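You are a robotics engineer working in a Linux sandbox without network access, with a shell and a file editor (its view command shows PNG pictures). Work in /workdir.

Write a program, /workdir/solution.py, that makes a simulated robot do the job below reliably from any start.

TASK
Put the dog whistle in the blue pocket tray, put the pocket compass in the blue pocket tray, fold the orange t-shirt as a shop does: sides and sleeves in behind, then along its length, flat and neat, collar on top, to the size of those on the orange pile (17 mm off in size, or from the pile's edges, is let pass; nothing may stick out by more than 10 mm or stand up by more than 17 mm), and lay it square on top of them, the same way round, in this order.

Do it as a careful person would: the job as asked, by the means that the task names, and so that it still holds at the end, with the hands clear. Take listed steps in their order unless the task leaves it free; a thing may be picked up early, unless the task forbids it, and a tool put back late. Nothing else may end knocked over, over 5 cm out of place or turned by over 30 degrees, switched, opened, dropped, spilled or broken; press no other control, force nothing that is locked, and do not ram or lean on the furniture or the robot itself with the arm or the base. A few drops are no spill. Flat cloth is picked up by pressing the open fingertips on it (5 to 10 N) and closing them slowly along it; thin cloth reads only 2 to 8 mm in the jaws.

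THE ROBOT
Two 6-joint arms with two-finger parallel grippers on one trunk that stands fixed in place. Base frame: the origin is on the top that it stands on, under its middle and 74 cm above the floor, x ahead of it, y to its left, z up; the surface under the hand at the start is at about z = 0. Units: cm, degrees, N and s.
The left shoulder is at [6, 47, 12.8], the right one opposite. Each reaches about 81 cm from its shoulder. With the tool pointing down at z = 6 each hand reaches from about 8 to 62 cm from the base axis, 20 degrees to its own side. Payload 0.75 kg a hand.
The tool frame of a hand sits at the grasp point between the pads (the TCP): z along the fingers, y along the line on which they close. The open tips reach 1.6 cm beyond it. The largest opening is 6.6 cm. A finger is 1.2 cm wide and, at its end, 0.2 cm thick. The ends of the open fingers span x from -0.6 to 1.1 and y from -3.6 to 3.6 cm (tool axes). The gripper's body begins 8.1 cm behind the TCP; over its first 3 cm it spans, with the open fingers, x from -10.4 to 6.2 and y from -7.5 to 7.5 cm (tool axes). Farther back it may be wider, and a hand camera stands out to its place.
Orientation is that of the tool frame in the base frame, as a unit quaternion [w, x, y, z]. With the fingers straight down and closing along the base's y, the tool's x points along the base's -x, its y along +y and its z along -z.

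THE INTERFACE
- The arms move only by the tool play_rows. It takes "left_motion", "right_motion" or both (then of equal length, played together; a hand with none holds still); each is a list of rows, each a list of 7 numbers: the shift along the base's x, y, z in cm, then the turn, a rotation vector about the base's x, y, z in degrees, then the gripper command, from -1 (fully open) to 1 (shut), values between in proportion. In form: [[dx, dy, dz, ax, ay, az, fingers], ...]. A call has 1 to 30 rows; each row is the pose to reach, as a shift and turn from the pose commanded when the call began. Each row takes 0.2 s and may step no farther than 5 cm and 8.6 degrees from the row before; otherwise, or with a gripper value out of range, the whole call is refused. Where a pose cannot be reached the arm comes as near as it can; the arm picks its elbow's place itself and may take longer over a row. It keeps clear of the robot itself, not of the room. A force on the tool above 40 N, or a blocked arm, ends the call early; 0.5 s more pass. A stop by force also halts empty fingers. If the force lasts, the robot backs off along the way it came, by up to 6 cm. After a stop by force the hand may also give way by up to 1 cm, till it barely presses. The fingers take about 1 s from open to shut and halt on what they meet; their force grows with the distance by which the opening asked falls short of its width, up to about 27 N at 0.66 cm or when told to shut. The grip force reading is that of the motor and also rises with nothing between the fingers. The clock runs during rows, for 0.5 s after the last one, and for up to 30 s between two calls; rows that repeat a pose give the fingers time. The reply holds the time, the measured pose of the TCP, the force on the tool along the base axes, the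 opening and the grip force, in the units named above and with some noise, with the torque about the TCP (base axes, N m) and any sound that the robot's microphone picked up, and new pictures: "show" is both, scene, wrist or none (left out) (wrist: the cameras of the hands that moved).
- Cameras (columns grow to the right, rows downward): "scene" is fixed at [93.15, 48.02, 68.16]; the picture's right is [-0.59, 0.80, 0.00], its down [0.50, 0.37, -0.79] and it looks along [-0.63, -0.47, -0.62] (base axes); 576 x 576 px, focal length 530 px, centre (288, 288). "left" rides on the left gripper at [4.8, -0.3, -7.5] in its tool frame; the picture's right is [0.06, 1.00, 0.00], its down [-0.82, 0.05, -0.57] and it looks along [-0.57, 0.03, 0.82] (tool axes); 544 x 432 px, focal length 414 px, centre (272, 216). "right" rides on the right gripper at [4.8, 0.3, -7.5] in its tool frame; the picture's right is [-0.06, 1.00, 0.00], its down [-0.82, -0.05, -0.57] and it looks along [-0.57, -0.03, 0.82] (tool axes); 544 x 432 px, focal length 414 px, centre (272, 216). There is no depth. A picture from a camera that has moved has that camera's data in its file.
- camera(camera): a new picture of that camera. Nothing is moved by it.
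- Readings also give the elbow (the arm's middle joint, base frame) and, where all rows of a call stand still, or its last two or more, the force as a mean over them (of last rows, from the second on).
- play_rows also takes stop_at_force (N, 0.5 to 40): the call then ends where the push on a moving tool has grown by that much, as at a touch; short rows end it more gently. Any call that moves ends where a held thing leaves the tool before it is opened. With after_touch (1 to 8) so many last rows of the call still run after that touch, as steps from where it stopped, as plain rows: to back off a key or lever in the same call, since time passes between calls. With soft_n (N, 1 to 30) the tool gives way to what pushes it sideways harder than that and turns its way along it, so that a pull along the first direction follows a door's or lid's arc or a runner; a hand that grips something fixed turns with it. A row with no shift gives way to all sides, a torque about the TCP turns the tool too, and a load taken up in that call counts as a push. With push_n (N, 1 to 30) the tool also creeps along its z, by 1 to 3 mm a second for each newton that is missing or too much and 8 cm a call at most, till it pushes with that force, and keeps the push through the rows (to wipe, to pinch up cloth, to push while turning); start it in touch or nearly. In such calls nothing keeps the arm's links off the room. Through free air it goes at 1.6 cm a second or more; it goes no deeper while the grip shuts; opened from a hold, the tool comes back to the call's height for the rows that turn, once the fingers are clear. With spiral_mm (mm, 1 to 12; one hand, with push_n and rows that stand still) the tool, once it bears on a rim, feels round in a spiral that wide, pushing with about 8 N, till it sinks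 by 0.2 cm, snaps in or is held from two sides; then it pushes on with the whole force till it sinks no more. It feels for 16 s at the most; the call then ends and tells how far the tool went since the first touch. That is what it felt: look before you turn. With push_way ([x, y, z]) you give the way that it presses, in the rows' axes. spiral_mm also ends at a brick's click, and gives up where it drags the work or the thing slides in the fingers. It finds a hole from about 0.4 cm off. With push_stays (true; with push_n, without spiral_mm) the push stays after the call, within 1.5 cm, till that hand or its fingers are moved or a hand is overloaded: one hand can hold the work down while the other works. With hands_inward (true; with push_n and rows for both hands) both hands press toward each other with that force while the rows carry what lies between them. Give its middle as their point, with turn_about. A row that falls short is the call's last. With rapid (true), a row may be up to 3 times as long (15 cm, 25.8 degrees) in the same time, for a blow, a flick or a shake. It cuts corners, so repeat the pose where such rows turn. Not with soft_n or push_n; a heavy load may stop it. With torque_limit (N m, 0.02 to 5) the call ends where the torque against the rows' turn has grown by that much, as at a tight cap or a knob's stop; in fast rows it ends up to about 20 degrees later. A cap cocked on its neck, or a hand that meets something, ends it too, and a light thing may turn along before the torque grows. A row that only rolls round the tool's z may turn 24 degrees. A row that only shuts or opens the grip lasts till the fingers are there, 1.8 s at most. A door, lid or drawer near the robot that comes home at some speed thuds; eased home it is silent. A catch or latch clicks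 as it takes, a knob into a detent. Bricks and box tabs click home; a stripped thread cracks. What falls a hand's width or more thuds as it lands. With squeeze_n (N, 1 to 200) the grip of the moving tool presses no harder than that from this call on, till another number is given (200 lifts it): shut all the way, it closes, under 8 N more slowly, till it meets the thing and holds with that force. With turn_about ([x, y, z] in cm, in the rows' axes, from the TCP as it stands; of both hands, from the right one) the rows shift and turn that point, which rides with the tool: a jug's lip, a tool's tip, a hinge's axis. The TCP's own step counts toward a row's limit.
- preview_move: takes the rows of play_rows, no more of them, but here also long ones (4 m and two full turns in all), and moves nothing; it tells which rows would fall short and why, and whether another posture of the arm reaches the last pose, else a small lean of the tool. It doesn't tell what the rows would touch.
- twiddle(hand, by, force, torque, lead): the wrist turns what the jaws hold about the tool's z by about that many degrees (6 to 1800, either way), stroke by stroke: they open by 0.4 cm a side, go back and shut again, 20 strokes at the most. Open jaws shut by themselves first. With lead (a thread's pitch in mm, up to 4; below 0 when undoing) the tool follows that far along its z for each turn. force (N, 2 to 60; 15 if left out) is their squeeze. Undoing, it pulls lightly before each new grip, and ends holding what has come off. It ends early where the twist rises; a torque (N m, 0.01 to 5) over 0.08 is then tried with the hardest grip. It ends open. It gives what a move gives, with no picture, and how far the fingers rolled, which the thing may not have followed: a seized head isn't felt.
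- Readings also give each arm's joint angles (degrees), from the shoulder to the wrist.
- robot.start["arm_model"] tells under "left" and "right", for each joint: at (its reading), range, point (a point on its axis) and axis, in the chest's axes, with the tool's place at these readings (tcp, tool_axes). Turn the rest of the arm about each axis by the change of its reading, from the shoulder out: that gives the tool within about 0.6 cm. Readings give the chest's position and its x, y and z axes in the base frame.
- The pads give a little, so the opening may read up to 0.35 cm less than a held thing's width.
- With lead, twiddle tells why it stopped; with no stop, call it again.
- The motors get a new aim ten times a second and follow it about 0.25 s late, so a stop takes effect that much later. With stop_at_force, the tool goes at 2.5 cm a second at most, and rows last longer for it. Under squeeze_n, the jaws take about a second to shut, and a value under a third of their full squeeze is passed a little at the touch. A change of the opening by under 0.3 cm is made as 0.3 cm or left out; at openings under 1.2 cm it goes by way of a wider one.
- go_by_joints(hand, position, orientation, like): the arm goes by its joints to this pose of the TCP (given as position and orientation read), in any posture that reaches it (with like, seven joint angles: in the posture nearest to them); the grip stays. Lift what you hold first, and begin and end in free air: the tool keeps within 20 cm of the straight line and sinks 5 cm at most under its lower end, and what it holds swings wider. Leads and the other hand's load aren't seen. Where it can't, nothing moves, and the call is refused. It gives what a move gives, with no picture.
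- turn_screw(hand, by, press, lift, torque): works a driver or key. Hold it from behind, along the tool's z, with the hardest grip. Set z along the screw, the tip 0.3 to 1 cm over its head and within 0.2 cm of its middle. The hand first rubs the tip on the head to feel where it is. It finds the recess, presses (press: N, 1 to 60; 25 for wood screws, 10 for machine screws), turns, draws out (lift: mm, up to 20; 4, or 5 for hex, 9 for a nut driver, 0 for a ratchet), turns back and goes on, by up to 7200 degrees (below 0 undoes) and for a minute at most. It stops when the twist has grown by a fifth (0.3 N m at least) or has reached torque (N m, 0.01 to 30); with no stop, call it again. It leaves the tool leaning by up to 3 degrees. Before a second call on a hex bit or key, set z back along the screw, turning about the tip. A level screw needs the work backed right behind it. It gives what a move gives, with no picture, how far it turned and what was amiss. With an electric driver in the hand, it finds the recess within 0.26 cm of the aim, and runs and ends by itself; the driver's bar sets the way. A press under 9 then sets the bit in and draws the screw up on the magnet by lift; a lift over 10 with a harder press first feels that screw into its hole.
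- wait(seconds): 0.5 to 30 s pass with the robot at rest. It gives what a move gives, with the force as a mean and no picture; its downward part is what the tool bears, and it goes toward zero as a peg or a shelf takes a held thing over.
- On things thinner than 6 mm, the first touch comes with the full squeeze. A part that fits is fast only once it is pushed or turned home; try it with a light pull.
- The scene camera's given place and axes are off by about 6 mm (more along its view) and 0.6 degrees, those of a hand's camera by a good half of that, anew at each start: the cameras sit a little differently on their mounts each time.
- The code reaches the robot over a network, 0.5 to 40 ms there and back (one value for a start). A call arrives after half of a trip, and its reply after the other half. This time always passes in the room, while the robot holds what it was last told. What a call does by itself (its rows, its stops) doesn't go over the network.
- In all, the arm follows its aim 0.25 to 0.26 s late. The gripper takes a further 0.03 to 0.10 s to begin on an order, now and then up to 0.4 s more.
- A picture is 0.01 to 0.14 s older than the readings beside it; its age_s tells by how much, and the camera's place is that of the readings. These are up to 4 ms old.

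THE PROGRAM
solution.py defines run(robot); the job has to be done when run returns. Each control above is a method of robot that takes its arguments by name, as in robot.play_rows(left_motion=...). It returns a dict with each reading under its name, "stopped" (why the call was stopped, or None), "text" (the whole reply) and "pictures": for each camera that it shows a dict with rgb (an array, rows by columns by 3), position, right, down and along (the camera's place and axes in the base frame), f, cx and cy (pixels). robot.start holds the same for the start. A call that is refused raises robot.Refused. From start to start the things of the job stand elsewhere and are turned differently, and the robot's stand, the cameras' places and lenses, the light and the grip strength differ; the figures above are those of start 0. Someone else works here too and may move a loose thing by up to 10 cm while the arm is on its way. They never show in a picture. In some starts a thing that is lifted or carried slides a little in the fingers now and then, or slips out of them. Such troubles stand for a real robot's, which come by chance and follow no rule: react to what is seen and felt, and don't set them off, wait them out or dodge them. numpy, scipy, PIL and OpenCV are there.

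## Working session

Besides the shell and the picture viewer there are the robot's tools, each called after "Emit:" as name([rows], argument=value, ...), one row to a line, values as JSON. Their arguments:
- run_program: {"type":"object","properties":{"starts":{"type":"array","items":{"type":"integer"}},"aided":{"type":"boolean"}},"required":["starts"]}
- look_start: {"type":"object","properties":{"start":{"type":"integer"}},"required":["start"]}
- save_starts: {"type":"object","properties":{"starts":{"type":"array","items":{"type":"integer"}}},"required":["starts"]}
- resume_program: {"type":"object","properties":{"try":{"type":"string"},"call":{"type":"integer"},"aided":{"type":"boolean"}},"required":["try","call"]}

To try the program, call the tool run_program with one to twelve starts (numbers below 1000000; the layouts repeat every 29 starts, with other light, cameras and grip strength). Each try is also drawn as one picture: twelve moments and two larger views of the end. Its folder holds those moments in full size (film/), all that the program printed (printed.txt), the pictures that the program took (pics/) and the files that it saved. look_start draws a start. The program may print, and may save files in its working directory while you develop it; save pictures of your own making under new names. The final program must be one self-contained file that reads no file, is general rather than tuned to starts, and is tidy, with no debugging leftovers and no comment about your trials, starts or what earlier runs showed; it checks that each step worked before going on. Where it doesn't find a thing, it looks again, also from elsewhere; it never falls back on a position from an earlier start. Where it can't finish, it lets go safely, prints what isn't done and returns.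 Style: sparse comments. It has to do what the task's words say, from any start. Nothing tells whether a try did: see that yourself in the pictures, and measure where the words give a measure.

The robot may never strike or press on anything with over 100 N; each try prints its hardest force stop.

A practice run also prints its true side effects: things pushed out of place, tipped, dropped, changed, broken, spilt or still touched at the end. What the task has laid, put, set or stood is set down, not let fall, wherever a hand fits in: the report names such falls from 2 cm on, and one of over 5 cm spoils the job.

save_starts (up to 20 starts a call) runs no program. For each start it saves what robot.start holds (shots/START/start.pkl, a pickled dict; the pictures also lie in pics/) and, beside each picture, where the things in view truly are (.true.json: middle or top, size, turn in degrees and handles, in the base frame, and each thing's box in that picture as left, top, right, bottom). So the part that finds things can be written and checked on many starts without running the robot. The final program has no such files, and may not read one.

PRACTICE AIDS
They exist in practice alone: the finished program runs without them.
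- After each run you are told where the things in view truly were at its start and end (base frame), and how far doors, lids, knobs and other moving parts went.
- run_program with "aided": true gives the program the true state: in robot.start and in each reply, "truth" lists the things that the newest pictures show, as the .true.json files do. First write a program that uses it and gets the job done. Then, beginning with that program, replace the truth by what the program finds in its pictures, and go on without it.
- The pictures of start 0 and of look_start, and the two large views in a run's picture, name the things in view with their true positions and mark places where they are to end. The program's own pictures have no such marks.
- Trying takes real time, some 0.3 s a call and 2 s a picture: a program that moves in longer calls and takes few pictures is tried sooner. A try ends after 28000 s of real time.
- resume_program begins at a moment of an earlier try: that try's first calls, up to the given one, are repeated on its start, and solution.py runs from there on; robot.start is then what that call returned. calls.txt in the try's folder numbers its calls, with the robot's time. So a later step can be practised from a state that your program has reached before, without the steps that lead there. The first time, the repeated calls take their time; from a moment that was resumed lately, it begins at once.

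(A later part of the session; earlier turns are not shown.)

```bash
cd /workdir; cat dev/things.py dev/shirt.py
```

```text
PARKED = {"left": vec(24, 42, 32), "right": vec(24, -40, 32)}


def other(hand):
    return HANDS[hand == "left"]


def parked(*hands):
    return {h: facing(h, PARKED[h]) for h in hands}


def raised(arms, hands, z):
    return {h: eased(h, arms.aim[h].to(arms.aim[h].p, max(z, arms.aim[h].p[2]))) for h in hands}


def survey(arms, hand, target, distance=60):
    arms.go(raised(arms, [hand], 16), {hand: view_pose(hand, target, distance, arms.aim[hand])})
    return arms.look(hand)


def first_look(arms):
    """Pictures from many postures, for the calibration and for finding the things."""
    shots = [Shot(name, arms.robot.start) for name in arms.robot.start["pictures"]]
    rng = np.random.default_rng(0)
    stations = [((22, 17, 20), 70), ((42, 17, 22), -100), ((30, 16, 24), -10)]
    for attempt in range(3):
        for (x, y, z), roll in stations:
            spots = {h: vec(x, y * side, z) for h, side in zip(HANDS, (1, -1))}
            arms.go({h: facing(h, p, bearing(h, p) + roll * np.sign(p[1])) for h, p in spots.items()})
            shots += [arms.look(h) for h in HANDS]
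        if attempt == 0:
            arms.go({h: view_pose(h, vec(30, 30 * side), 58, arms.aim[h]) for h, side in zip(HANDS, (1, -1))})
            shots += [arms.look(name) for name in (*HANDS, "scene")]
            for h in HANDS:
                shots.append(survey(arms, h, vec(34, 0), 56))
                arms.go(parked(h))
        arms.calibrate(shots)
        if max(arms.cal.tip_doubt(h) for h in HANDS) < 0.35:
            break
        stations = [(rng.uniform((18, 15, 18), (42, 20, 30)), rng.uniform(-100, 100)) for _ in range(3)]
    return shots


def search(arms, kind, table):
    for spot in ((36, -8), (36, -34), (44, -20), (24, 10), (44, 12)):
        cells = agreed([survey(arms, "right", vec(*spot), 52)], kind, table)
        if cells is not None:
            return cells
    raise Unfinished(f"the {kind} is not to be seen")


def close_look(arms, kind, guess, table):
    """Looks at the thing from near by, and searches for it if it has gone."""
    for _ in range(3):
        if guess is None:
            guess = middle(search(arms, kind, table))
        for distance in (42, 52) if kind == "tray" else (27,):
            shot = survey(arms, "right", guess, distance)
            found = [c for c in sightings(shot, kind) if table.holds(middle(c))]
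            if found:
                return shot, min(found, key=lambda c: norm(middle(c) - guess))
        guess = None
    raise Unfinished(f"the {kind} is not to be seen from near by")


def square_lean(hand, p, yaw, gap):
    """The pose with the least lean that keeps both fingertips at one height."""
    poses = [Pose(p, yaw, lean * along(yaw), gap) for lean in sorted(range(-28, 49, 2), key=abs)]
    return min(poses, key=lambda q: max(0, strain(hand, q)))


def grasp_for(shot, cells):
    depth = blur(ndimage.distance_transform_edt(cells), 1)
    centre = GRID[depth > depth.max() - 0.5].mean(0)
    own = GRID[cells] - centre
    busy = shot.cam.plan((shot.dark() | shot.brass() | shot.blue()) & ~shot.hidden(), 1.0) > 0.5
    others = GRID[busy & ~grown(cells, 5)] - centre
    best = (np.inf, None)
    for roll in range(-90, 91, 10):
        yaw = bearing("right", centre) + roll
        across = left_of(along(yaw))
        span = (own @ across)[np.abs(own @ along(yaw)) < 1.1]
        gap = min(OPEN, np.ptp(span) + 2.4)
        pose = square_lean("right", at(centre, 1.9), yaw, gap)
        crowd = ((np.abs(others @ along(yaw)) < 1.6) & (np.abs(others @ across) < gap / 2 + 1.2)).sum()
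        cost = np.ptp(span) + 0.1 * crowd + max(0, strain("right", pose)) + 0.03 * norm(pose.lean) + 0.003 * abs(roll)
        best = min(best, (cost, pose), key=lambda b: b[0])
    return best[1]


def pick_up(arms, kind, guess, table):
    shot, cells = close_look(arms, kind, guess, table)
    pose = grasp_for(shot, cells)
    arms.go({"right": pose.up(6)}, {"right": pose.up(2.6), "pace": 3})
    arms.settle(["right"], 0.25, (1, 1, 0))
    arms.move({"right": pose, "rows": 2})
    arms.settle(["right"], 0.3)
    shut = pose.but(gap=0)
    arms.move({"right": shut}, {"right": shut.up(10)})
    return pose, GRID[cells]


def put_in_tray(arms, grasp, outline, tray, end):
    """Sets the held thing down at one end of the tray; false if it was lost on the way."""
    best = (np.inf, None)
    width = arms.gap("right")
    for turn in range(-170, 171, 10):
        spin = turned((0, 0, turn))[:2, :2]
        lean = spin @ grasp.lean * min(1, 24 / (norm(grasp.lean) + 1e-6))
        fingers = np.outer((-1, 1), left_of(along(grasp.yaw))) * (width / 2 + 1.5)
        body = np.vstack([outline - grasp.p[:2], fingers]) @ spin.T
        local = tray.local(body + tray.centre)
        low, high = local.min(0), local.max(0)
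        spot = tray.point(*(vec(end * tray.size[0] * 0.22, 0) - (low + high) / 2))
        pose = Pose(at(spot, grasp.p[2] + 0.5), grasp.yaw + turn, lean, 0)
        cost = (high - low)[0] + 2 * max(0, (high - low)[1] - tray.size[1] + 2) + max(0, strain("right", pose))
        best = min(best, (cost + 0.02 * abs(wrap(pose.yaw - bearing("right", spot))), pose), key=lambda b: b[0])
    pose = best[1]
    arms.go({"right": pose.up(9)}, {"right": pose.up(3.5), "pace": 3})
    if arms.gap("right") < 0.25:
        return False
    arms.settle(["right"], 0.3, (1, 1, 0))
    arms.move({"right": pose, "rows": 3})
    arms.settle(["right"], 0.4)
    loose = pose.but(gap=min(OPEN, arms.gap("right") + 1.2))
    arms.move({"right": loose, "rows": 2}, {"right": loose.up(9)})
    return True


def in_tray(shot, kind, tray):
    inside = tray.outside(shot.cam.ground(np.stack(np.mgrid[:shot.grey.shape[0], :shot.grey.shape[1]][::-1], -1), 1.5)) < 0
    plain = np.abs(shot.tint).max(-1) < 0.25
    looks = (plain & (shot.grey < -0.45) if kind == "whistle" else shot.brass() | (plain & (shot.grey > -0.1)))
    cells = shot.cam.plan(grown(looks & inside, -1), 1.5) > 0.5
    return cells.sum() * CELL ** 2 > (1.2 if kind == "whistle" else 7)


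def stow(arms, shots, table):
    found = {kind: agreed(shots, kind, table) for kind in ("whistle", "compass", "tray")}
    places = {kind: None if cells is None else middle(cells) for kind, cells in found.items()}

    def see_tray():
        shot, cells = close_look(arms, "tray", places["tray"], table)
        places["tray"] = middle(cells)
        return shot, box_round(GRID[cells])

    for kind, end in (("whistle", -1), ("compass", 1)):
        for _ in range(5):
            tray = see_tray()[1]
            tray = replace(tray, axis=tray.axis * np.sign(tray.axis @ found.setdefault("axis", tray.axis)))
            try:
                grasp, outline = pick_up(arms, kind, places[kind], table)
                places[kind] = grasp.p[:2]
                if arms.gap("right") > 0.25:
                    put_in_tray(arms, grasp, outline, tray, end)
            except Mishap:
                places[kind] = arms.aim["right"].p[:2]
            shot, tray = see_tray()
            if in_tray(shot, kind, tray):
                break
        else:
            raise Unfinished(f"the {kind} is not in the tray")
    return tray


# Half the flat shirt as (across, down from the collar's tips), from the neck round to the middle of the hem.
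HALF = np.array([(0, 1.3), (3, 1.0), (5.4, 0), (14, 4.9), (25.2, 12.5), (19.5, 20.4), (16, 19.1), (15.75, 43), (0, 43)])
CUFF, HEM = HALF[4], HALF[7]


def resampled(polygon, step=0.5):
    """Evenly spaced points on a closed line, with their outward normals and the corner each lies past."""
    ring = np.vstack([polygon, polygon[:1]])
    run = np.r_[0, np.cumsum(np.linalg.norm(np.diff(ring, axis=0), axis=1))]
    at_run = np.arange(0, run[-1], step)
    points = np.stack([np.interp(at_run, run, ring[:, k]) for k in range(2)], 1)
    way = np.roll(points, -2, 0) - np.roll(points, 2, 0)
    way *= np.sign(cv2.contourArea(np.float32(points), True)) / (np.linalg.norm(way, axis=1, keepdims=True) + 1e-9)
    return points, way[:, ::-1] * (1, -1), np.searchsorted(run, at_run, "right") - 1


PATTERN, PATTERN_NORMALS, _ = resampled(np.vstack([HALF, HALF[-2:0:-1] * (-1, 1)]))


class Sheet:
    """The loose shirt as it lies: its cells, and the points and normals of its outline where that is in view."""

    def __init__(self, shots, pile, z=0.4):
        points, normals, ink = [np.zeros((0, 2))], [np.zeros((0, 2))], [0]
        votes = seen = 0
        for shot in shots:
            cloth, hidden = shot.cloth(), shot.hidden()
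            votes, seen = votes + shot.cam.plan(cloth & ~hidden, z), seen + shot.cam.plan(~hidden, z)
            printed = shot.cam.plan(shot.printed() & grown(cloth, -4) & ~hidden, z) > 0.5
            ink.append((printed & (pile.outside(GRID) > 5)).sum() * CELL ** 2)
            for ring in cv2.findContours(cloth.astype(np.uint8), cv2.RETR_EXTERNAL, cv2.CHAIN_APPROX_NONE)[0]:
                if len(ring) > 40:
                    ring = ring[:, 0]
                    p, n, source = resampled(shot.cam.ground(ndimage.gaussian_filter1d(ring.astype(float), 1.5, 0, mode="wrap"), z))
                    keep = ~grown(hidden, 3)[ring[source, 1], ring[source, 0]] & (pile.outside(p) > 2.5) & (np.abs(p - (30, 0)) < 70).all(1)
                    points.append(p[keep])
                    normals.append(n[keep])
        self.shots, self.points, self.normals, self.ink = shots, np.vstack(points), np.vstack(normals), max(ink)
        found = pieces((votes > 0.55 * np.maximum(seen, 1)) & (pile.outside(GRID) > 2.5), 300)
        self.cells = sum(found, np.zeros(GRID.shape[:2], bool))
        self.gaps = np.vstack([GRID[grown(self.cells, 3) & (seen < 0.5)], vec(-99, 0)])
        self.cut = len(self.gaps) * CELL / 3
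        self.area = self.cells.sum() * CELL ** 2

    def outline(self, scale):
        """Points round the cloth, with the arms that reach `scale` cm along the outline from each and its normals."""
        ring = max(cv2.findContours(self.cells.T.astype(np.uint8), cv2.RETR_EXTERNAL, cv2.CHAIN_APPROX_NONE)[0], key=len)
        points, normals, _ = resampled(CORNER + CELL * ndimage.gaussian_filter1d(ring[:, 0].astype(float), 1.5, 0, mode="wrap"))
        return points, [np.roll(points, k * int(2 * scale), 0) - points for k in (1, -1)], normals

    def corners(self):
        """The outline's corners, each as its tip, the way into the cloth and its angle."""
        points, (a, b), normals = self.outline(3.5)
        opening = np.degrees(np.arccos(np.clip((a * b).sum(1) / (np.linalg.norm(a, axis=1) * np.linalg.norm(b, axis=1) + 1e-9), -1, 1)))
        opening[((a + b) * normals).sum(1) > 0] = 180
        sharp = np.flatnonzero((opening == ndimage.minimum_filter1d(opening, 11, mode="wrap")) & (opening < 130))
        return [(points[k], unit(a[k] + b[k]), opening[k]) for k in sharp if np.linalg.norm(self.gaps - points[k], axis=1).min() > 1.5]

    def corner(self, near, inward, within):
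        """The corner that best fits a place and a way into the cloth, if there is one."""
        fitting = [c for c in self.corners() if norm(c[0] - near) < within and c[1] @ inward > 0.3]
        return min(fitting, key=lambda c: norm(c[0] - near) / within + c[2] / 120 - c[1] @ inward, default=None)

    def lobes(self):
        """What sticks out between two notches of the outline, the narrowest first: its tip and the way into it."""
        points, (a, b), normals = self.outline(2)
        hollow = ((a + b) * normals).sum(1)
        notches = np.flatnonzero((hollow == ndimage.maximum_filter1d(hollow, 9, mode="wrap")) & (hollow > 0.85))
        found = []
        for first, last in zip(notches, np.roll(notches, -1)):
            arc = np.roll(points, -first, 0)[:(last - first - 1) % len(points) + 2]
            height = np.abs((arc - arc[0]) @ left_of(unit(arc[-1] - arc[0])))
            if height.max() > 1.5:
                tip = arc[height.argmax()]
                found.append((len(arc), tip, unit((arc[0] + arc[-1]) / 2 - tip)))
        return [f[1:] for f in sorted(found, key=lambda f: f[0])]


@dataclass(frozen=True)
class Lie:
    """Where the flat pattern lies: the middle between the collar's tips, and the heading down the shirt."""
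    top: np.ndarray
    turn: float

    def axes(self):
        return np.array([along(self.turn - 90), along(self.turn)])

    def place(self, uv):
        return self.top + np.asarray(uv) @ self.axes()

    def local(self, points):
        return (points - self.top) @ self.axes().T

    def paired(self, sheet, within, pattern=(PATTERN, PATTERN_NORMALS)):
        tree = cKDTree(np.c_[self.local(sheet.points), 1.5 * within * sheet.normals @ self.axes().T])
        distance, index = tree.query(np.c_[pattern[0], 1.5 * within * pattern[1]])
        return distance < within + 0.2, index

    def refined(self, sheet, pattern=(PATTERN, PATTERN_NORMALS)):
        lie = self
        for within in (2.5, 2.0, 1.5, 1.0, 1.0, 0.7):
            hit, index = lie.paired(sheet, within, pattern)
            arm, normal = pattern[0][hit] @ lie.axes(), pattern[1][hit] @ lie.axes()
            slope = np.c_[normal, np.radians(arm[:, 0] * normal[:, 1] - arm[:, 1] * normal[:, 0])]
            off = ((sheet.points[index[hit]] - lie.top - arm) * normal).sum(1)
            step = np.linalg.solve(slope.T @ slope + 0.5 * np.eye(3), slope.T @ off)
            lie = Lie(lie.top + step[:2], lie.turn + step[2])
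        return lie


def best_lie(sheet):
    """The place of the flat pattern that explains most of the outline."""
    guesses = []
    for turn in range(0, 360, 5):
        axes = Lie(vec(0, 0), turn).axes()
        i, j = np.nonzero(sheet.normals[::2] @ (PATTERN_NORMALS[::2] @ axes).T > 0.96)
        votes = blur(np.histogram2d(*(sheet.points[::2][i] - PATTERN[::2][j] @ axes).T, 160, [(-50, 110), (-60, 100)])[0], 0.8)
        guesses.append((votes.max(), turn, np.unravel_index(votes.argmax(), votes.shape) + vec(-49.5, -59.5)))
    lies = [Lie(top, turn).refined(sheet) for _, turn, top in sorted(guesses, key=lambda g: -g[0])[:14]]
    return max(lies, key=lambda lie: matched(lie, sheet))


def part(near, radius):
    keep = np.linalg.norm(PATTERN - near, axis=1) < radius
    return PATTERN[keep], PATTERN_NORMALS[keep]


def matched(lie, sheet, pattern=(PATTERN, PATTERN_NORMALS), within=0.8):
    """The share of the pattern's outline that is found in the pictures."""
    return float(lie.paired(sheet, within, pattern)[0].mean())


def find_pile(shots, table):
    """The pile's outline, its axis pointing from the collars to the fold, and its height."""
    views = [s for s in shots if s.cam.p[2] > 35 and s.name != "scene"]
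    boxes = [(box_round(GRID[p]), p) for p in pieces(orange_cells(views, 3.0), 3000)]
    boxes = [(p.sum() * CELL ** 2 / b.size.prod(), b) for b, p in boxes if table.holds(b.centre)]
    if not boxes or max(b[0] for b in boxes) < 0.8:
        raise Unfinished("the pile of folded shirts is not to be seen")
    return max(boxes, key=lambda b: b[0])[1]
```

```bash
cd /workdir; cat dev/cloth.py
```

```text
TIPS = 1.6


@dataclass(frozen=True)
class Grip:
    """A pinch at the cloth's edge: one fingertip stands `depth` inside the edge, the other on the table."""
    edge: np.ndarray
    inward: np.ndarray
    depth: float = 2.8
    skew: float = 60.0

    def held(self):
        return self.edge + self.depth * self.inward

    def closing(self, pose):
        """The way along which the fingers close, pointing into the cloth."""
        way = left_of(along(pose.yaw))
        return way * np.sign(way @ self.inward)

    def askew(self, pose, way):
        return wrap(heading(self.closing(pose)) - heading(way), 180)


def tips_of(pose):
    return pose.p + TIPS * pose.axes()[:, 2]


def posed(tips, yaw, lean, gap=0.0):
    pose = Pose(tips, yaw, vec(*lean), gap)
    return pose.to(tips - TIPS * pose.axes()[:, 2])


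def above(hand, pose, height):
    return eased(hand, pose.up(height))


def clear_of_each_other(choices):
    """From each hand's (cost, pose, shift) the cheapest poses that leave room between the arms, or None."""
    ranked = [sorted(found, key=lambda f: f[0])[:50] for found in choices.values()]
    for choice in sorted(product(*ranked), key=lambda c: sum(f[0] for f in c)):
        poses = {h: f[1] for h, f in zip(choices, choice)}
        if len(poses) == 1 or (room(poses) > 2 and room({h: q.to(q.p + shift) for h, (_, q, shift) in zip(choices, choice)}) > 1.5
                               and room({h: above(h, q, 9) for h, q in poses.items()}) > 2):
            return poses
    return None


def in_the_way(pose, obstacles):
    """How much nearer than it should the hand comes to things on the table, given as boxes with their heights."""
    fingers = [(x, side * (pose.gap / 2 + out), z) for side in (1, -1) for x, out, z in ((0, 0.3, 1.6), (-1, 1.6, -2), (1, 1.6, -2), (0, 3, -5))]
    points = pose.p + np.vstack([fingers, BODY]) @ pose.axes().T
    return max((np.minimum(height + 1 - points[:, 2], 0.7 - box.outside(points[:, :2])).max() for box, height in obstacles), default=0)


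def effort(arms, hand, pose, shift):
    """Zero where the hand can easily go from the pose by `shift`."""
    for q in (pose, pose.to(pose.p + shift)):
        if strain(hand, q) > 2:
            return np.inf
    return max(0, *(max(strain(hand, q), 3 * in_the_way(q, arms.obstacles.values())) for q in (pose, pose.to(pose.p + shift))))


def pinch_choices(arms, hand, grip, then, flip):
    b, gap = bearing(hand, grip.edge), grip.depth + 1.0
    for skew, half_turn in product(np.arange(-grip.skew, grip.skew + 1, 10), (90, 270)):
        closing = along(heading(grip.inward) + skew)
        yaw = b + wrap(heading(closing) + half_turn - b)
        askew = 0 if flip is None else wrap(heading(closing) - heading(flip), 180)
        awkward = (skew / (25 if flip is None else 50)) ** 2 + (askew / 35) ** 2 + 0.004 * abs(yaw - b)
        awkward += 0.2 * max(0, abs(yaw - b) - 135, abs(yaw + then - 2 * askew - b) - 135)
        for lean in range(-30, 49, 6) if abs(askew) < 62 or grip.skew < 20 else ():
            pose = posed(at(grip.held() - gap / 2 * closing, 0.01 * abs(lean)), yaw, lean * along(yaw), gap)
            cost = effort(arms, hand, pose, at(gap / 2 * closing, 0))
            if cost <= 2:
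                yield cost + awkward + (lean / 25) ** 2, pose, at(gap / 2 * closing, 0)


def pinch_poses(arms, grips, then=0.0, flip=None, goals=None):
    """Poses with both fingertips on the table, from which the cloth can be turned by `then` and flipped along `flip`."""
    swings = {h: wrap(bearing(h, goals[h]) - bearing(h, g.edge)) if goals else 0 for h, g in grips.items()}
    return clear_of_each_other({h: list(pinch_choices(arms, h, g, then - swings[h], flip)) for h, g in grips.items()})


def come_down(arms, poses):
    idle = [h for h in HANDS if h not in poses and arms.aim[h].gap > 0]
    arms.go(raised(arms, [*poses, *idle], 14), parked(*idle, *(h for h in poses if len(poses) > 1 and arms.aim[h].p[2] > 33)) or {},
            {h: above(h, q, 9) for h, q in poses.items()}, {**{h: q.up(2.8) for h, q in poses.items()}, "pace": 3.5})
    arms.settle(poses, 0.35, (1, 1, 0))


def pinch(arms, grips, poses):
    """Presses the open fingertips down and closes the outer one up to the one that stands on the cloth."""
    if poses is None:
        raise Mishap("the cloth is out of reach")
    come_down(arms, poses)
    shut = {h: q.to(q.p + at(SHIFT * q.gap * grips[h].closing(q), 0)).but(gap=0) for h, q in poses.items()}
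    arms.move({h: q.up(0.1) for h, q in poses.items()}, {**poses, "rows": 3}, {h: poses[h].blend(q, 0.3).but(gap=0) for h, q in shut.items()},
              {**shut, "rows": 2}, shut, push_n=6, push_way=[0, 0, -1])
    check_hold(arms, poses)


SHIFT = 0.4


def check_hold(arms, hands):
    if min(arms.gap(h) for h in hands) < 0.05:
        raise Mishap("a hand has no cloth in it")


def tipped(hand, tips, yaw, lean=(0.0, 0.0), gap=0.0):
    """The pose that has the fingertips at a point; the hand leans as far as it must to keep clear and to reach."""
    pose = posed(tips, yaw, lean, gap)
    for k, post in enumerate((vec(0, 0), SHOULDER[hand][:2])):
        for _ in range(16):
            if cramp(hand, pose)[k] > 0:
                pose = posed(tips, yaw, pose.lean + 3 * unit(post - tips[:2]), gap)
    return posed(tips, yaw, eased(hand, pose).lean, gap)


def guided(arms, tracks, turns=None, leans=None):
    """Legs that take the fingertips along their tracks while the hands turn and change over to the given leans."""
    def pose(hand, tips, t):
        now = arms.aim[hand]
        return tipped(hand, tips, now.yaw + t * (turns or {}).get(hand, 0), (1 - t) * now.lean + t * (leans or {}).get(hand, vec(0, 0)))
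    count = len(next(iter(tracks.values())))
    return [roomy({h: pose(h, track[i], (i + 1) / count) for h, track in tracks.items()}) for i in range(count)]


def roomy(poses):
    """Leans two hands away from each other about their fingertips till there is room between them."""
    for _ in range(12):
        if len(poses) < 2 or room(poses) > 2:
            break
        poses = {h: posed(tips_of(q), q.yaw, q.lean + 3 * unit((poses[other(h)].p - q.p)[:2]), q.gap) for h, q in poses.items()}
    return poses


def abreast(middles, across, span):
    """Tracks for both hands, `span` apart on either side of a middle track."""
    across = np.broadcast_to(across, (len(middles), 2))
    return {h: [p + at(side * span / 2 * a, 0) for p, a in zip(middles, across)] for h, side in zip(HANDS, (1, -1))}


def release_choices(arms, hand, tips, yaw, inward, most):
    for tilt, side in product(range(most, -31, -10), range(-48, 49, 6)):
        pose = posed(tips, yaw, tilt * inward + side * left_of(inward))
        cost = effort(arms, hand, pose, at(-2 * inward, 0.5))
        if cost <= 2:
            yield cost + (most - tilt) / 12 + (side / 25) ** 2, pose, at(-2 * inward, 0.5)


def release_poses(arms, ends, yaws, inwards, most=35):
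    """Poses that point the fingers toward the cloth as far as can be, so that what they hold falls flat."""
    return clear_of_each_other({h: list(release_choices(arms, h, ends[h], yaws[h], inwards[h], most)) for h in ends})


def let_go(arms, ways, stroke=2.5, gap=1.8):
    """Opens each hand a little while it strokes on along its way, and lifts it."""
    def leg(on, up):
        return {h: tipped(h, tips_of(arms.aim[h]) + at(on * way, up), arms.aim[h].yaw, arms.aim[h].lean, gap) for h, way in ways.items()}
    arms.move(leg(0, 0), {**leg(stroke, 0.6), "rows": 2}, leg(stroke, 9))


def hoist(arms, middle, across, span, leans=None, twists=None):
    """Lifts the cloth between the hands till it hangs below `middle`, with the line between them along `across`."""
    left, right = (tips_of(arms.aim[h]) for h in HANDS)
    start, turn = (left + right) / 2, wrap(heading(across) - heading(left - right))
    steps = np.linspace(0, 1, 6)[1:]
    middles = [at(start + t * (middle - start), start[2] + t ** 0.7 * (middle - start)[2]) for t in steps]
    widths = [(1 - t) * norm(left - right) / span + t for t in steps]
    tracks = abreast(middles, [w * along(heading(left - right) + t * turn) for t, w in zip(steps, widths)], span)
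    arms.move(*guided(arms, tracks, {h: turn + (twists or {}).get(h, 0) for h in HANDS}, leans), pace=4.4)
    check_hold(arms, HANDS)


ARC = ((1, 1), (0.83, 0.9), (0.64, 0.75), (0.42, 0.55), (0.22, 0.35), (0.08, 0.16), (0, 0))


def sweep(end, way, height, travel):
    """Points of a track that comes down to `end` from `height` above it and `travel` before it."""
    return [end + at(-back * travel * way, up * height) for back, up in ARC]


def give_up_hold(arms):
    """Lowers whatever is held to the table's middle and lets it go."""
    held = [h for h in HANDS if arms.aim[h].gap == 0 and arms.gap(h) > 0.05 and arms.aim[h].p[2] > 6]
    for h in HANDS:
        if h not in held:
            arms.move({h: arms.aim[h].but(gap=4)}, {h: raised(arms, [h], 14)[h].but(gap=4)})
            arms.go(parked(h))
    if held:
        tips = {h: tips_of(arms.aim[h]) for h in held}
        shift = vec(28, 10) - np.mean(list(tips.values()), 0)[:2]
        arms.move(*[{h: tipped(h, at(p[:2] + shift, z or p[2]), arms.aim[h].yaw, arms.aim[h].lean) for h, p in tips.items()} for z in (None, 2.5)])
        let_go(arms, {h: vec(0, 0) for h in held})


@dataclass(frozen=True)
class Site:
    pile: Box
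    front: float
    right: float


def free_side(pile, tray):
    """The least y at which cloth lies clear of the pile and the tray."""
    return max(box.point(*(box.size / 2 * (a, b)))[1] for box in (pile, tray) for a in (-1, 1) for b in (-1, 1))


def look_over(arms, site, centre, distance=64, z=0.4):
    """The loose shirt, seen from above by both hands and again wherever a finger or the picture's edge cuts it off."""
    shots = []
    for hand in ("left", "right", "left", "right"):
        hand = hand if centre[1] < 20 else "left"
        arms.go(raised(arms, HANDS, 12), {**parked(other(hand)), hand: view_pose(hand, centre, distance, arms.aim[hand])})
        shots.append(arms.look(hand))
        sheet = Sheet(shots, site.pile, z)
        if sheet.area < 100:
            centre = vec(32, 30 - 20 * len(shots))
        elif len(sheet.gaps) > 1:
            centre, distance = np.median(sheet.gaps, 0), min(distance, 50)
        elif len(shots) > 1 or centre[1] >= 20:
            break
    if sheet.area < 100:
        raise Unfinished("the t-shirt is not to be seen")
    return sheet


def lay_crosswise(arms, site, span):
    """Hangs the shirt up between the hands and lays it down trailing, toward the trunk."""
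    track = sweep(vec(19, max(site.right + 4, -13) + span / 2, 1), vec(-1, 0), 35, 37)
    hoist(arms, track[0], vec(0, 1), span)
    arms.move(*guided(arms, abreast(track[1:], vec(0, 1), span)), pace=4.4)
    check_hold(arms, HANDS)
    let_go(arms, {"left": vec(0, 1), "right": vec(0, -1)})


def take(arms, grips, then=0.0, flip=None):
    poses = pinch_poses(arms, grips, then, flip)
    pinch(arms, grips, poses)
    return poses


def shake_out(arms, site, end):
    """Trails the shirt from one end, takes the far tip as well and lays it down stretched between the two."""
    take(arms, {"left": Grip(*end[:2], 3.2)})
    goal = vec(min(34, site.front - 20), 52, 2.5)
    track = sweep(goal, vec(0, 1), 51, 56)
    start = tips_of(arms.aim["left"])
    arms.move(*guided(arms, {"left": [at(0.7 * start + 0.3 * track[0], 30), *track]}), pace=4.4)
    tag('bundle')
    bundle = Sheet([survey(arms, "right", vec(goal[0], 14), 56)], site.pile)
    check_hold(arms, ["left"])
    tips = bundle.corners() if bundle.area > 50 else []
    if not tips:
        raise Mishap("the far tip is not to be seen")
    tip, inward, _ = max(tips, key=lambda c: norm(c[0] - goal[:2]))
    take(arms, {"right": Grip(tip, inward)})
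    lay_crosswise(arms, site, min(45, norm(tip - goal[:2]) + 4))


def cuff_of(sheet, lie, side, within=8):
    across, down = lie.axes() * [[side], [1]]
    return sheet.corner(lie.place(CUFF * (side, 1)), -across, within)


def hem_of(sheet, lie, side, within=6):
    across, down = lie.axes() * [[side], [1]]
    return sheet.corner(lie.place(HEM * (side, 1)), -unit(across + down), within)


def by_hand(corners, depth=2.8):
    """Grips for two corners, the left hand taking the one that lies nearer to it."""
    if any(c is None for c in corners):
        return None
    corners = sorted(corners, key=lambda c: norm(c[0] - SHOULDER["left"][:2]) - norm(c[0] - SHOULDER["right"][:2]))
    return {h: Grip(*c[:2], depth) for h, c in zip(HANDS, corners)}


def turn_needed(grips):
    return wrap(90 - heading(grips["left"].edge - grips["right"].edge))


def lay_by_cuffs(arms, site, sheet, lie):
    grips = by_hand([cuff_of(sheet, lie, side, 9) for side in (1, -1)])
    poses = grips and norm(grips["left"].edge - grips["right"].edge) > 36 and pinch_poses(arms, grips, turn_needed(grips))
    if poses:
        pinch(arms, grips, poses)
        lay_crosswise(arms, site, 45)
    return bool(poses)


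def flat_hem(sheet, lie):
    """Grips for the hem's corners, if the lower body lies flat."""
    grips = by_hand([hem_of(sheet, lie, side, 8) for side in (1, -1)])
    if grips and matched(lie, sheet, part(vec(0, 43), 20)) > 0.55 and 27 < norm(grips["left"].edge - grips["right"].edge) < 35:
        return grips
    return None


def lay_by_hem(arms, site, grips):
    """Lifts the shirt by its hem and lays it down on its other face, the hem by the trunk."""
    line = grips["left"].held() - grips["right"].held()
    poses = take(arms, grips, turn_needed(grips), left_of(line))
    twists = {h: -grips[h].askew(q, left_of(line)) for h, q in poses.items()}
    y, span = max(6, site.right + 23), norm(line) + 1.2
    hoist(arms, vec(58, y, 46), vec(0, 1), span, twists=twists)
    tracks = abreast([vec(58, y, 42.5), *sweep(vec(14.5, y, 0.8), vec(-1, 0), 37.5, 42)], vec(0, 1), span)
    inwards = {h: along(twists[h]) for h in HANDS}
    ends = release_poses(arms, {h: t[-1] for h, t in tracks.items()}, {h: arms.aim[h].yaw + twists[h] for h in HANDS}, inwards)
    arms.move(*guided(arms, tracks, twists, ends and {h: q.lean for h, q in ends.items()}), pace=4.8)
    check_hold(arms, HANDS)
    let_go(arms, {h: -way for h, way in inwards.items()}, 2.0)
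```

```bash
cd /workdir; cat dev/fold.py dev/dev.py dev/e16.py
```

```text
def page_turn(start, end, rise=0.7, count=8):
    """A track over a fold line, low enough not to lift what stays on the table."""
    height = rise * norm((end - start)[:2]) / 2 + 0.6
    return [start + (end - start) * (1 - np.cos(a)) / 2 + height * np.sin(a) * UP for a in np.linspace(0, np.pi, count + 1)[1:]]


def mirrored(v, normal):
    return v - 2 * (v @ normal) * normal


def rotated(v, by):
    return norm(v) * along(heading(v) + by)


def turn_over(arms, grips, way, tracks, turn=0.0, tilt=35, gap=1.8, stroke=2.0):
    """Pinches the cloth and takes it along the tracks, so that it is flipped along `way` and then turned; false if out of reach."""
    poses = pinch_poses(arms, grips, turn, way, {h: t[-1] for h, t in tracks.items()})
    if not poses:
        return False
    turns = {h: turn - 2 * grips[h].askew(q, way) for h, q in poses.items()}
    inwards = {h: rotated(mirrored(grips[h].closing(q), way), turn) for h, q in poses.items()}
    final = release_poses(arms, {h: t[-1] for h, t in tracks.items()}, {h: q.yaw + turns[h] for h, q in poses.items()}, inwards, tilt)
    if not final:
        return False
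    log('* turn', {h: (round(q.yaw), q.lean.round(), round(turns[h]), final[h].lean.round()) for h, q in poses.items()})
    pinch(arms, grips, poses)
    if PEEK: peek(arms, grips)
    legs = guided(arms, tracks, turns, {h: q.lean for h, q in final.items()})
    if PEEK:
        arms.move(*legs[:5], pace=3.2); peek(arms, grips); legs = legs[5:]
    arms.move(*legs, pace=3.2)
    arms.settle(poses, 0.4, (1, 1, 0))
    check_hold(arms, poses)
    if PEEK: peek(arms, grips)
    let_go(arms, {h: -inward for h, inward in inwards.items()}, stroke, gap)
    return True


PEEK = []


def fold_side(arms, sheet, lie, side, at_cuff, at_hem):
    """Folds one side with its sleeve over the back, at the given distances from the shirt's middle."""
    across, down = lie.axes() * [[side], [1]]
    sleeve = [c for c in sheet.corners() if (c[0] - lie.top) @ down < 26 and (c[0] - lie.top) @ across > 16]
    points = sheet.outline(1)[0]
    points = points[(points - lie.top) @ down < 26]
    cuff = max(sleeve, key=lambda c: c[0] @ (across - 0.3 * down), default=(points[(points @ across).argmax()], -across))
    hem = hem_of(sheet, lie, side)
    if hem is None:
        raise Mishap("the side does not lie flat")
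    own = HANDS[int(across[1] < 0)]
    grips = {own: Grip(*cuff[:2]), other(own): Grip(hem[0], -unit(across + down))}
    lines = {own: lie.top + at_cuff * across, other(own): lie.top + at_hem * across}
    tracks = {h: page_turn(at(g.held(), 0.3), at(lines[h] + mirrored(g.held() - lines[h], across), 1.0)) for h, g in grips.items()}
    if not turn_over(arms, grips, -across, tracks):
        raise Mishap("the side is out of reach")


def slide_cloth(arms, moves):
    """Presses the fingertips on the cloth and draws it over the table; `moves` gives each hand's start and end."""
    def choices(hand, start, end):
        for roll, lean in product(range(-40, 41, 20), range(-12, 49, 6)):
            yaw = bearing(hand, start) + roll
            pose = posed(at(start, 0.3), yaw, lean * along(yaw), 3.0)
            cost = effort(arms, hand, pose, at(end - start, 0))
            if cost <= 2:
                yield cost + (roll / 40) ** 2 + (lean / 25) ** 2, pose, at(end - start, 0)
    poses = clear_of_each_other({h: list(choices(h, *m)) for h, m in moves.items()})
    if not poses:
        raise Mishap("the cloth is out of reach")
    come_down(arms, poses)
    ends = {h: q.to(q.p + at(moves[h][1] - moves[h][0], 0)) for h, q in poses.items()}
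    arms.move({h: q.up(0.1) for h, q in poses.items()}, {**poses, "rows": 3}, {**ends, "pace": 1.5}, ends, push_n=4, push_way=[0, 0, -1])
    arms.move(raised(arms, HANDS, 10))


def strip_of(sheet, down):
    """The box round the cloth, with its axis near `down`."""
    box = box_round(GRID[sheet.cells])
    if abs(box.axis @ down) < 0.7:
        box = Box(box.centre, left_of(box.axis), box.size[::-1])
    return replace(box, axis=box.axis * np.sign(box.axis @ down))


def reach_of(sheet, box, aside=None, ahead=None):
    """The least and greatest extent of the cloth along the box at `aside`, or across it at `ahead`."""
    local = box.local(GRID[sheet.cells])
    k, place = (1, aside) if ahead is None else (0, ahead)
    run = local[np.abs(local[:, k] - place) < 1, 1 - k]
    if not len(run):
        raise Mishap("the shirt is not folded straight")
    return np.percentile(run, 0.5), np.percentile(run, 99.5)


def end_grips(sheet, box, end, askew, depth=3.0, inset=2.4, behind=None):
    """Grips at both corners of one end of the box, closing `askew` to its axis."""
    grips = {}
    for h, edge, side in zip(HANDS, reach_of(sheet, box, ahead=end * (box.size[0] / 2 - 5)), (1, -1)):
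        aside = edge + inset * side
        ahead = reach_of(sheet, box, aside)[end > 0] - end * inset / np.tan(np.radians(max(askew, 38))) if behind is None else end * (box.size[0] / 2 - behind)
        inward = -end * np.cos(np.radians(askew)) * box.axis + side * np.sin(np.radians(askew)) * left_of(box.axis)
        grips[h] = Grip(box.point(ahead, aside) - depth * inward, inward, depth, 10)
    return grips


def fold_length(arms, sheet, strip, askew, short=3.4):
    """Folds the hem up to the shoulders."""
    grips = end_grips(sheet, strip, 1, askew)
    line = strip.point(short / 2, 0)
    spreads = {h: 0.4 * side * left_of(strip.axis) for h, side in zip(HANDS, (-1, 1))}
    tracks = {h: page_turn(at(g.held() + spreads[h], 0.3), at(line + mirrored(g.held() + spreads[h] - line, strip.axis), 2.0)) for h, g in grips.items()}
    if not turn_over(arms, grips, -strip.axis, tracks):
        raise Mishap("the hem is out of reach")


PILE = vec(22.9, 18.9)
PILE_TOP = 4.2
FOLDED_HALF = np.array([(0, -10), (3, -10.3), (5.3, -11.3), (8.9, -9.2), (8.6, 9.3), (7.3, 10.6)])
FOLDED = resampled(np.vstack([FOLDED_HALF, FOLDED_HALF[:0:-1] * (-1, 1)]))[:2]


def lay_on_pile(arms, grips, packet, pile, tilt):
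    """Lifts the packet by one end and lays it on the pile with its other face up."""
    held = {h: packet.local(g.held()) for h, g in grips.items()}
    ahead, aside = np.mean(list(held.values()), 0)
    end, span = np.sign(ahead), abs(held["left"][1] - held["right"][1]) + 1.0
    hang, way = packet.size[0] / 2 + abs(ahead), -end * packet.axis
    start = at(packet.point(ahead, aside), 0.3)
    rise = [start + at(0.9 * (1 - np.cos(a)) * hang * way, np.sin(a) * hang) for a in np.radians((20, 45, 75))]
    lay = sweep(at(pile.point(ahead, 0), PILE_TOP + 1.6), end * pile.axis, hang + 1.5, hang + 2.5)
    turn = wrap(heading(pile.axis) - heading(-packet.axis))
    middles = [*rise, at(0.5 * (rise[-1] + lay[0]), lay[0][2] + 1), *lay]
    acrosses = [rotated(left_of(-packet.axis), turn * min(1, i / 4)) for i in range(len(middles))]
    if not turn_over(arms, grips, way, abreast(middles, acrosses, span), turn, tilt, 3.0, 2.5):
        raise Mishap("the pile is out of reach")


def ring_of(box, step=1.0):
    return resampled(np.array([box.point(*(box.size / 2 * s)) for s in ((1, 1), (1, -1), (-1, -1), (-1, 1))]), step)[:2]


def see_pile(arms, guess, z=3.4):
    """The pile's place, from a look straight down on it."""
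    nowhere = Box(vec(-99, 0), vec(1, 0), vec(0, 0))
    shots = []
    for distance in (44, 54):
        shots.append(survey(arms, "right", guess.centre, distance))
        sheet = Sheet(shots, nowhere, z)
        lie = max((Lie(guess.centre + shift, heading(guess.axis)).refined(sheet, FOLDED) for shift in product((-3, 0, 3), repeat=2)),
                  key=lambda lie: matched(lie, sheet, FOLDED))
        if matched(lie, sheet, FOLDED) > 0.6:
            return Box(lie.top, along(lie.turn), PILE)
    raise Mishap("the pile is not where it should be")


def between(a, b, t):
    return Box(a.centre + t * (b.centre - a.centre), rotated(a.axis, t * wrap(heading(b.axis) - heading(a.axis))), a.size)


def clearance(box, others):
    posts = [box.outside(p) - r for p, r in ((vec(0, 0), 5), (SHOULDER["right"][:2], 10))]
    return min(*posts, *(min(o.outside(ring_of(box, 2)[0]).min(), box.outside(ring_of(o, 2)[0]).min()) for o in others))


def route(start, goal, others):
    """Places for the pile to pass on its way, so that it keeps clear of the other things."""
    def cost(stops):
        legs = list(zip([start, *stops], stops))
        tight = sum(max(0, 2 - clearance(between(a, b, t), others)) ** 2 for a, b in legs for t in np.linspace(0, 1, 7)) / len(legs)
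        return sum(norm(b.centre - a.centre) + 1 for a, b in legs) + 4 * tight
    half = between(start, goal, 0.5)
    return min([[goal]] + [[replace(half, centre=half.centre + shift), goal] for shift in product(range(-12, 13, 4), repeat=2)], key=cost)


def slide_pile(arms, pile, goal, others, top=PILE_TOP):
    """Presses the open fingertips on the pile and steers it over the table."""
    stops = [pile, *route(pile, goal, others)]
    yaws = heading(pile.axis) + np.unwrap([heading(b.axis) - heading(pile.axis) for b in stops], period=360)
    tips = [at(box.point(0, 0), top) for box in stops]
    lean = min(range(-24, 49, 4), key=lambda l: abs(l) + 5 * max(0, *(strain("right", posed(p, yaw, l * along(yaw), OPEN)) for p, yaw in zip(tips, yaws))))
    poses = [{"right": posed(p, yaw, lean * along(yaw), OPEN)} for p, yaw in zip(tips, yaws)]
    log('* slide', [b.centre for b in stops], lean)
    come_down(arms, poses[0])
    arms.move({"right": poses[0]["right"].up(0.1)}, {**poses[0], "rows": 4}, *({**q, "pace": 1.8} for q in poses[1:]), poses[-1], push_n=5, push_way=[0, 0, -1])
    arms.go(raised(arms, ["right"], 18))

import os, time, pickle, re, traceback
LOG = open("log.txt", "w") if os.path.exists("printed.txt") else None
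START = int(re.findall(r"start(\d+)", os.getcwd())[-1]) if "start" in os.getcwd() else -1
T0 = time.time()


def log(*a):
    print(*a, file=LOG, flush=True)


np.set_printoptions(precision=1, suppress=True)
_move, _settle, _look = Arms.move, Arms.settle, Arms.look
NSHOT = [0]
TAG = [""]


def tag(t):
    TAG[0] = t
    log("==", t)


def state(A, hands, what):
    L = A.last
    log(f" t={L['clock']} r={time.time()-T0:.0f} {what} " + " | ".join(
        f"{h[0]} p={A.read(h).p} e={A.read(h).p - A.aim[h].p} tr={A.trim[h]} F={vec(*L[h + '_force']).round()} w={A.gap(h)}" for h in hands))
    if L["stopped"]: log("   STOP", L["stopped"][:200])
    for l in L["text"].split("\n"):
        if "out of reach" in l or "sound" in l: log("   ", l[:220])


def move(self, *legs, **options):
    try:
        _move(self, *legs, **options)
    finally:
        state(self, [h for h in HANDS if any(h in l for l in legs)], "push" if "push_n" in options else "move")


def settle(self, hands, *a, **k):
    t = self.last["clock"]
    _settle(self, hands, *a, **k)
    if self.last["clock"] != t: state(self, hands, "settle")


class Spy:
    def __init__(self, robot):
        self._r = robot

    def __getattr__(self, k):
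        return getattr(self._r, k)

    def camera(self, camera):
        self.reply = self._r.camera(camera=camera)
        return self.reply


def look(self, name):
    shot = _look(self, name)
    r = {**self.last, **self.robot.reply}
    self.truth = r.get("truth")
    pickle.dump(dict(cam=name, state={k: v for k, v in r.items() if k not in ("pictures", "arm_model", "truth")}, pic=r["pictures"][name],
                     truth=self.truth, tag=TAG[0], errors=self.cal.errors), open(f"shot{NSHOT[0]:03d}.pkl", "wb"))
    pickle.dump({k: getattr(self, k) for k in ("way", "trim", "sent")} | dict(errors=self.cal.errors, aim={h: vars(q) for h, q in self.aim.items()}), open(f"arms{NSHOT[0]:03d}.pkl", "wb"))
    log(f"   shot {NSHOT[0]} {name} {TAG[0]} t={r['clock']}")
    NSHOT[0] += 1
    return shot


Arms.move, Arms.settle, Arms.look = move, settle, look


def true_shirt(A, cam="scene"):
    A.look(cam)
    t = [t for t in A.truth if t["name"] == "orange t-shirt"][0]
    log("   shirt", {k: t[k] for k in ("own_corners", "neck", "lies_open", "top_z")})
    return np.array(t["own_corners"]), np.array(t["neck"]), np.array(t["centre"])


def truth(A, name):
    return [t for t in A.robot.start.get("truth", []) if t["name"] == name]


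def resumed(robot, folder, n):
    A = Arms.__new__(Arms)
    d = pickle.load(open(f"/workdir/runs/{folder}/arms{n:03d}.pkl", "rb"))
    A.robot, A.last, A.settled, A.cal = Spy(robot), robot.start, True, Calibration()
    A.obstacles = {}
    A.cal.errors, A.way, A.trim, A.sent = d["errors"], d["way"], d["trim"], d["sent"]
    A.aim = {h: Pose(**q) for h, q in d["aim"].items()}
    A.look("scene")
    T = [t for t in A.truth if t["name"].startswith("folded")]
    T.sort(key=lambda t: -t["centre"][2])
    return A, Box(vec(*T[0]["centre"][:2]), along(T[0]["yaw"] - 90), vec(22.9, 18.9))


def run(robot):
    try:
        trial(robot)
    except Exception:
        log(traceback.format_exc())
        print("EXC", traceback.format_exc().splitlines()[-1][:100])



def peek(arms, hands):
    old = TAG[0]
    TAG[0] = 'peek'
    for h in (*hands, 'scene'):
        arms.look(h)
    TAG[0] = old


ORDER = [0, 5, 6, 9, 10, 21, 22, 25, 26, 2, 7, 8]
K = ORDER.index(START % 29) if START % 29 in ORDER else 0


def see(A, site, name, centre, distance=64, z=0.4):
    tag(name)
    sheet = look_over(A, site, centre, distance, z)
    true_shirt(A)
    return sheet


def stereo(A, name, centre):
    tag(name)
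    A.go(raised(A, HANDS, 16), parked('left'))
    for dy in (-7, 7):
        q = view_pose('right', centre + (0, dy), 42, A.aim['right'])
        A.go({'right': q}); A.look('right')
    true_shirt(A)


def flatten(A, site, centre):
    rng, cuffs = np.random.default_rng(1), 0
    for attempt in range(4):
        sheet = see(A, site, f'flat{attempt}', centre, 64 if attempt else 46)
        lie = best_lie(sheet)
        log('* area', round(sheet.area), 'cut', round(sheet.cut), 'ink', round(sheet.ink), 'lie', lie.top, round(lie.turn), 'match', round(matched(lie, sheet), 2), 't', A.last['clock'])
        centre = vec(32, 12)
        try:
            hem = attempt and flat_hem(sheet, lie)
            if hem and abs(wrap(lie.turn)) < 60:
                log('* hem lay')
                lay_by_hem(A, site, hem)
                return
            if cuffs < 2 and not hem and sheet.ink < 10 and matched(lie, sheet) > 0.33 and lay_by_cuffs(A, site, sheet, lie):
                log('* cuffs')
                cuffs += 1
                continue
            cuffs = 0
            ends = sheet.lobes()[:1] if attempt == 0 else [c for c in (cuff_of(sheet, lie, s) for s in (1, -1)) if c is not None and matched(lie, sheet) > 0.33]
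            ends = [e for e in ends if pinch_poses(A, {'left': Grip(*e[:2])})] or [e for e in sheet.corners() if pinch_poses(A, {'left': Grip(*e[:2])})]
            end = min(ends, key=lambda e: e[0][1]) if hem or sheet.ink >= 10 else ends[rng.integers(len(ends))]
            log('* shake', end[0])
            shake_out(A, site, end)
        except Mishap as e:
            log('* MISHAP', e)
            give_up_hold(A)
    raise Unfinished('not flat')


def log_pile(A, box):
    A.look('right')
    T = sorted([t for t in A.truth if t['name'].startswith('folded')], key=lambda t: -t['centre'][2])
    log('* pile seen', box.centre, round(heading(box.axis), 1), 'true', [(t['centre'][:2], t['yaw'] - 90) for t in T])


def twice(A, step):
    try:
        step()
    except Mishap as e:
        log('* MISHAP', e)
        give_up_hold(A)
        step()


def folding(A, site, tray):
    def right():
        sheet = see(A, site, 'spread', vec(33, 8))
        A.lie = lie = best_lie(sheet)
        log('* spread', round(sheet.area), 'ink', round(sheet.ink), 'lie', lie.top, round(lie.turn), 'match', round(matched(lie, sheet), 2))
        if abs(wrap(lie.turn - 180)) > 25 or sheet.ink > 10:
            raise Unfinished('face up')
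        fold_side(A, sheet, lie, -1, 9.5, 8.7)
    twice(A, right)
    see(A, site, 'side0', vec(33, 8))
    goal = Lie(vec(56.5, 1), 180)
    slide_cloth(A, {h: (A.lie.place(uv), goal.place(uv)) for h, uv in (('left', (-6.5, 37)), ('right', (-6.5, 8)))})

    def left():
        sheet = see(A, site, 'slid', vec(33, 3))
        pattern = np.vstack([HALF, [(-8.8, 43), (-8.8, 2), (-5.4, 0), (-3, 1)]])
        A.lie = lie = goal.refined(sheet, resampled(pattern)[:2])
        log('* slid', lie, round(matched(lie, sheet, resampled(pattern)[:2]), 2))
        loc = lie.local(GRID[sheet.cells])
        edge = [np.percentile(loc[np.abs(loc[:, 1] - v) < 3, 0], 0.3) for v in (12, 38)]
        log('* right edge', edge)
        fold_side(A, sheet, lie, 1, edge[0] + 17.6 + 0.7, edge[1] + 17.6 - 0.1)
    twice(A, left)

    def length():
        sheet = see(A, site, 'side1', vec(33, 1), 56, 1.0)
        A.strip = strip = strip_of(sheet, A.lie.axes()[1])
        log('* strip', strip, sheet.area)
        fold_length(A, sheet, strip, (0, 40, 0)[K // 4])
    twice(A, length)
    sheet = see(A, site, 'packet', A.strip.point(-10, 0), 46, 1.5)
    packet = strip_of(sheet, A.strip.axis)
    log('* packet', packet, sheet.area)
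    tag('pile')
    A.go(parked('left'))
    home = see_pile(A, site.pile); log_pile(A, home)
    goal = Box(packet.point(packet.size[0] / 2 + 14, 0), -packet.axis, PILE)
    slide_pile(A, home, goal, [tray, packet])
    pile = see_pile(A, goal); log_pile(A, pile)
    A.obstacles['pile'] = pile, PILE_TOP
    PEEK.append(1)
    style = K % 4
    grips = end_grips(sheet, packet, *[(-1, 58, 3.2, 2.6, 5.2), (-1, 30, 3.8, 2.4, 5.2), (-1, 0, 4.2, 2.2, 5.4), (1, 0, 3.0, 2.2)][style])
    if style == 3:
        A.obstacles.pop('pile')
    log('* style', style, K, grips)
    lay_on_pile(A, grips, packet, pile, 45)
    A.obstacles.pop('pile', 0)
    stereo(A, 'piled', pile.centre)
    slide_pile(A, pile, home, [tray], 5.6)
    stereo(A, 'back', home.centre)


def trial(robot):
    A = Arms(Spy(robot))
    tag('cal')
    shots = first_look(A)
    log('errors', A.cal.errors, np.round([A.cal.tip_doubt(h) for h in HANDS], 2))
    table = Table(shots)
    pile = find_pile(shots, table)
    pile = replace(pile, axis=pile.axis * np.sign(pile.axis[0]))
    tag('stow')
    tray = stow(A, shots, table)
    site = Site(pile, table.edge, free_side(pile, tray))
    A.obstacles = {'pile': (pile, PILE_TOP), 'tray': (tray, 2.8)}
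    log('*', site)
    pickle.dump([vars(b) for b in (pile, tray)] + [table.edge], open('site.pkl', 'wb'))
    flatten(A, site, middle(Sheet([s for s in shots if s.cam.p[2] > 35], pile).cells))
    folding(A, site, tray)
```

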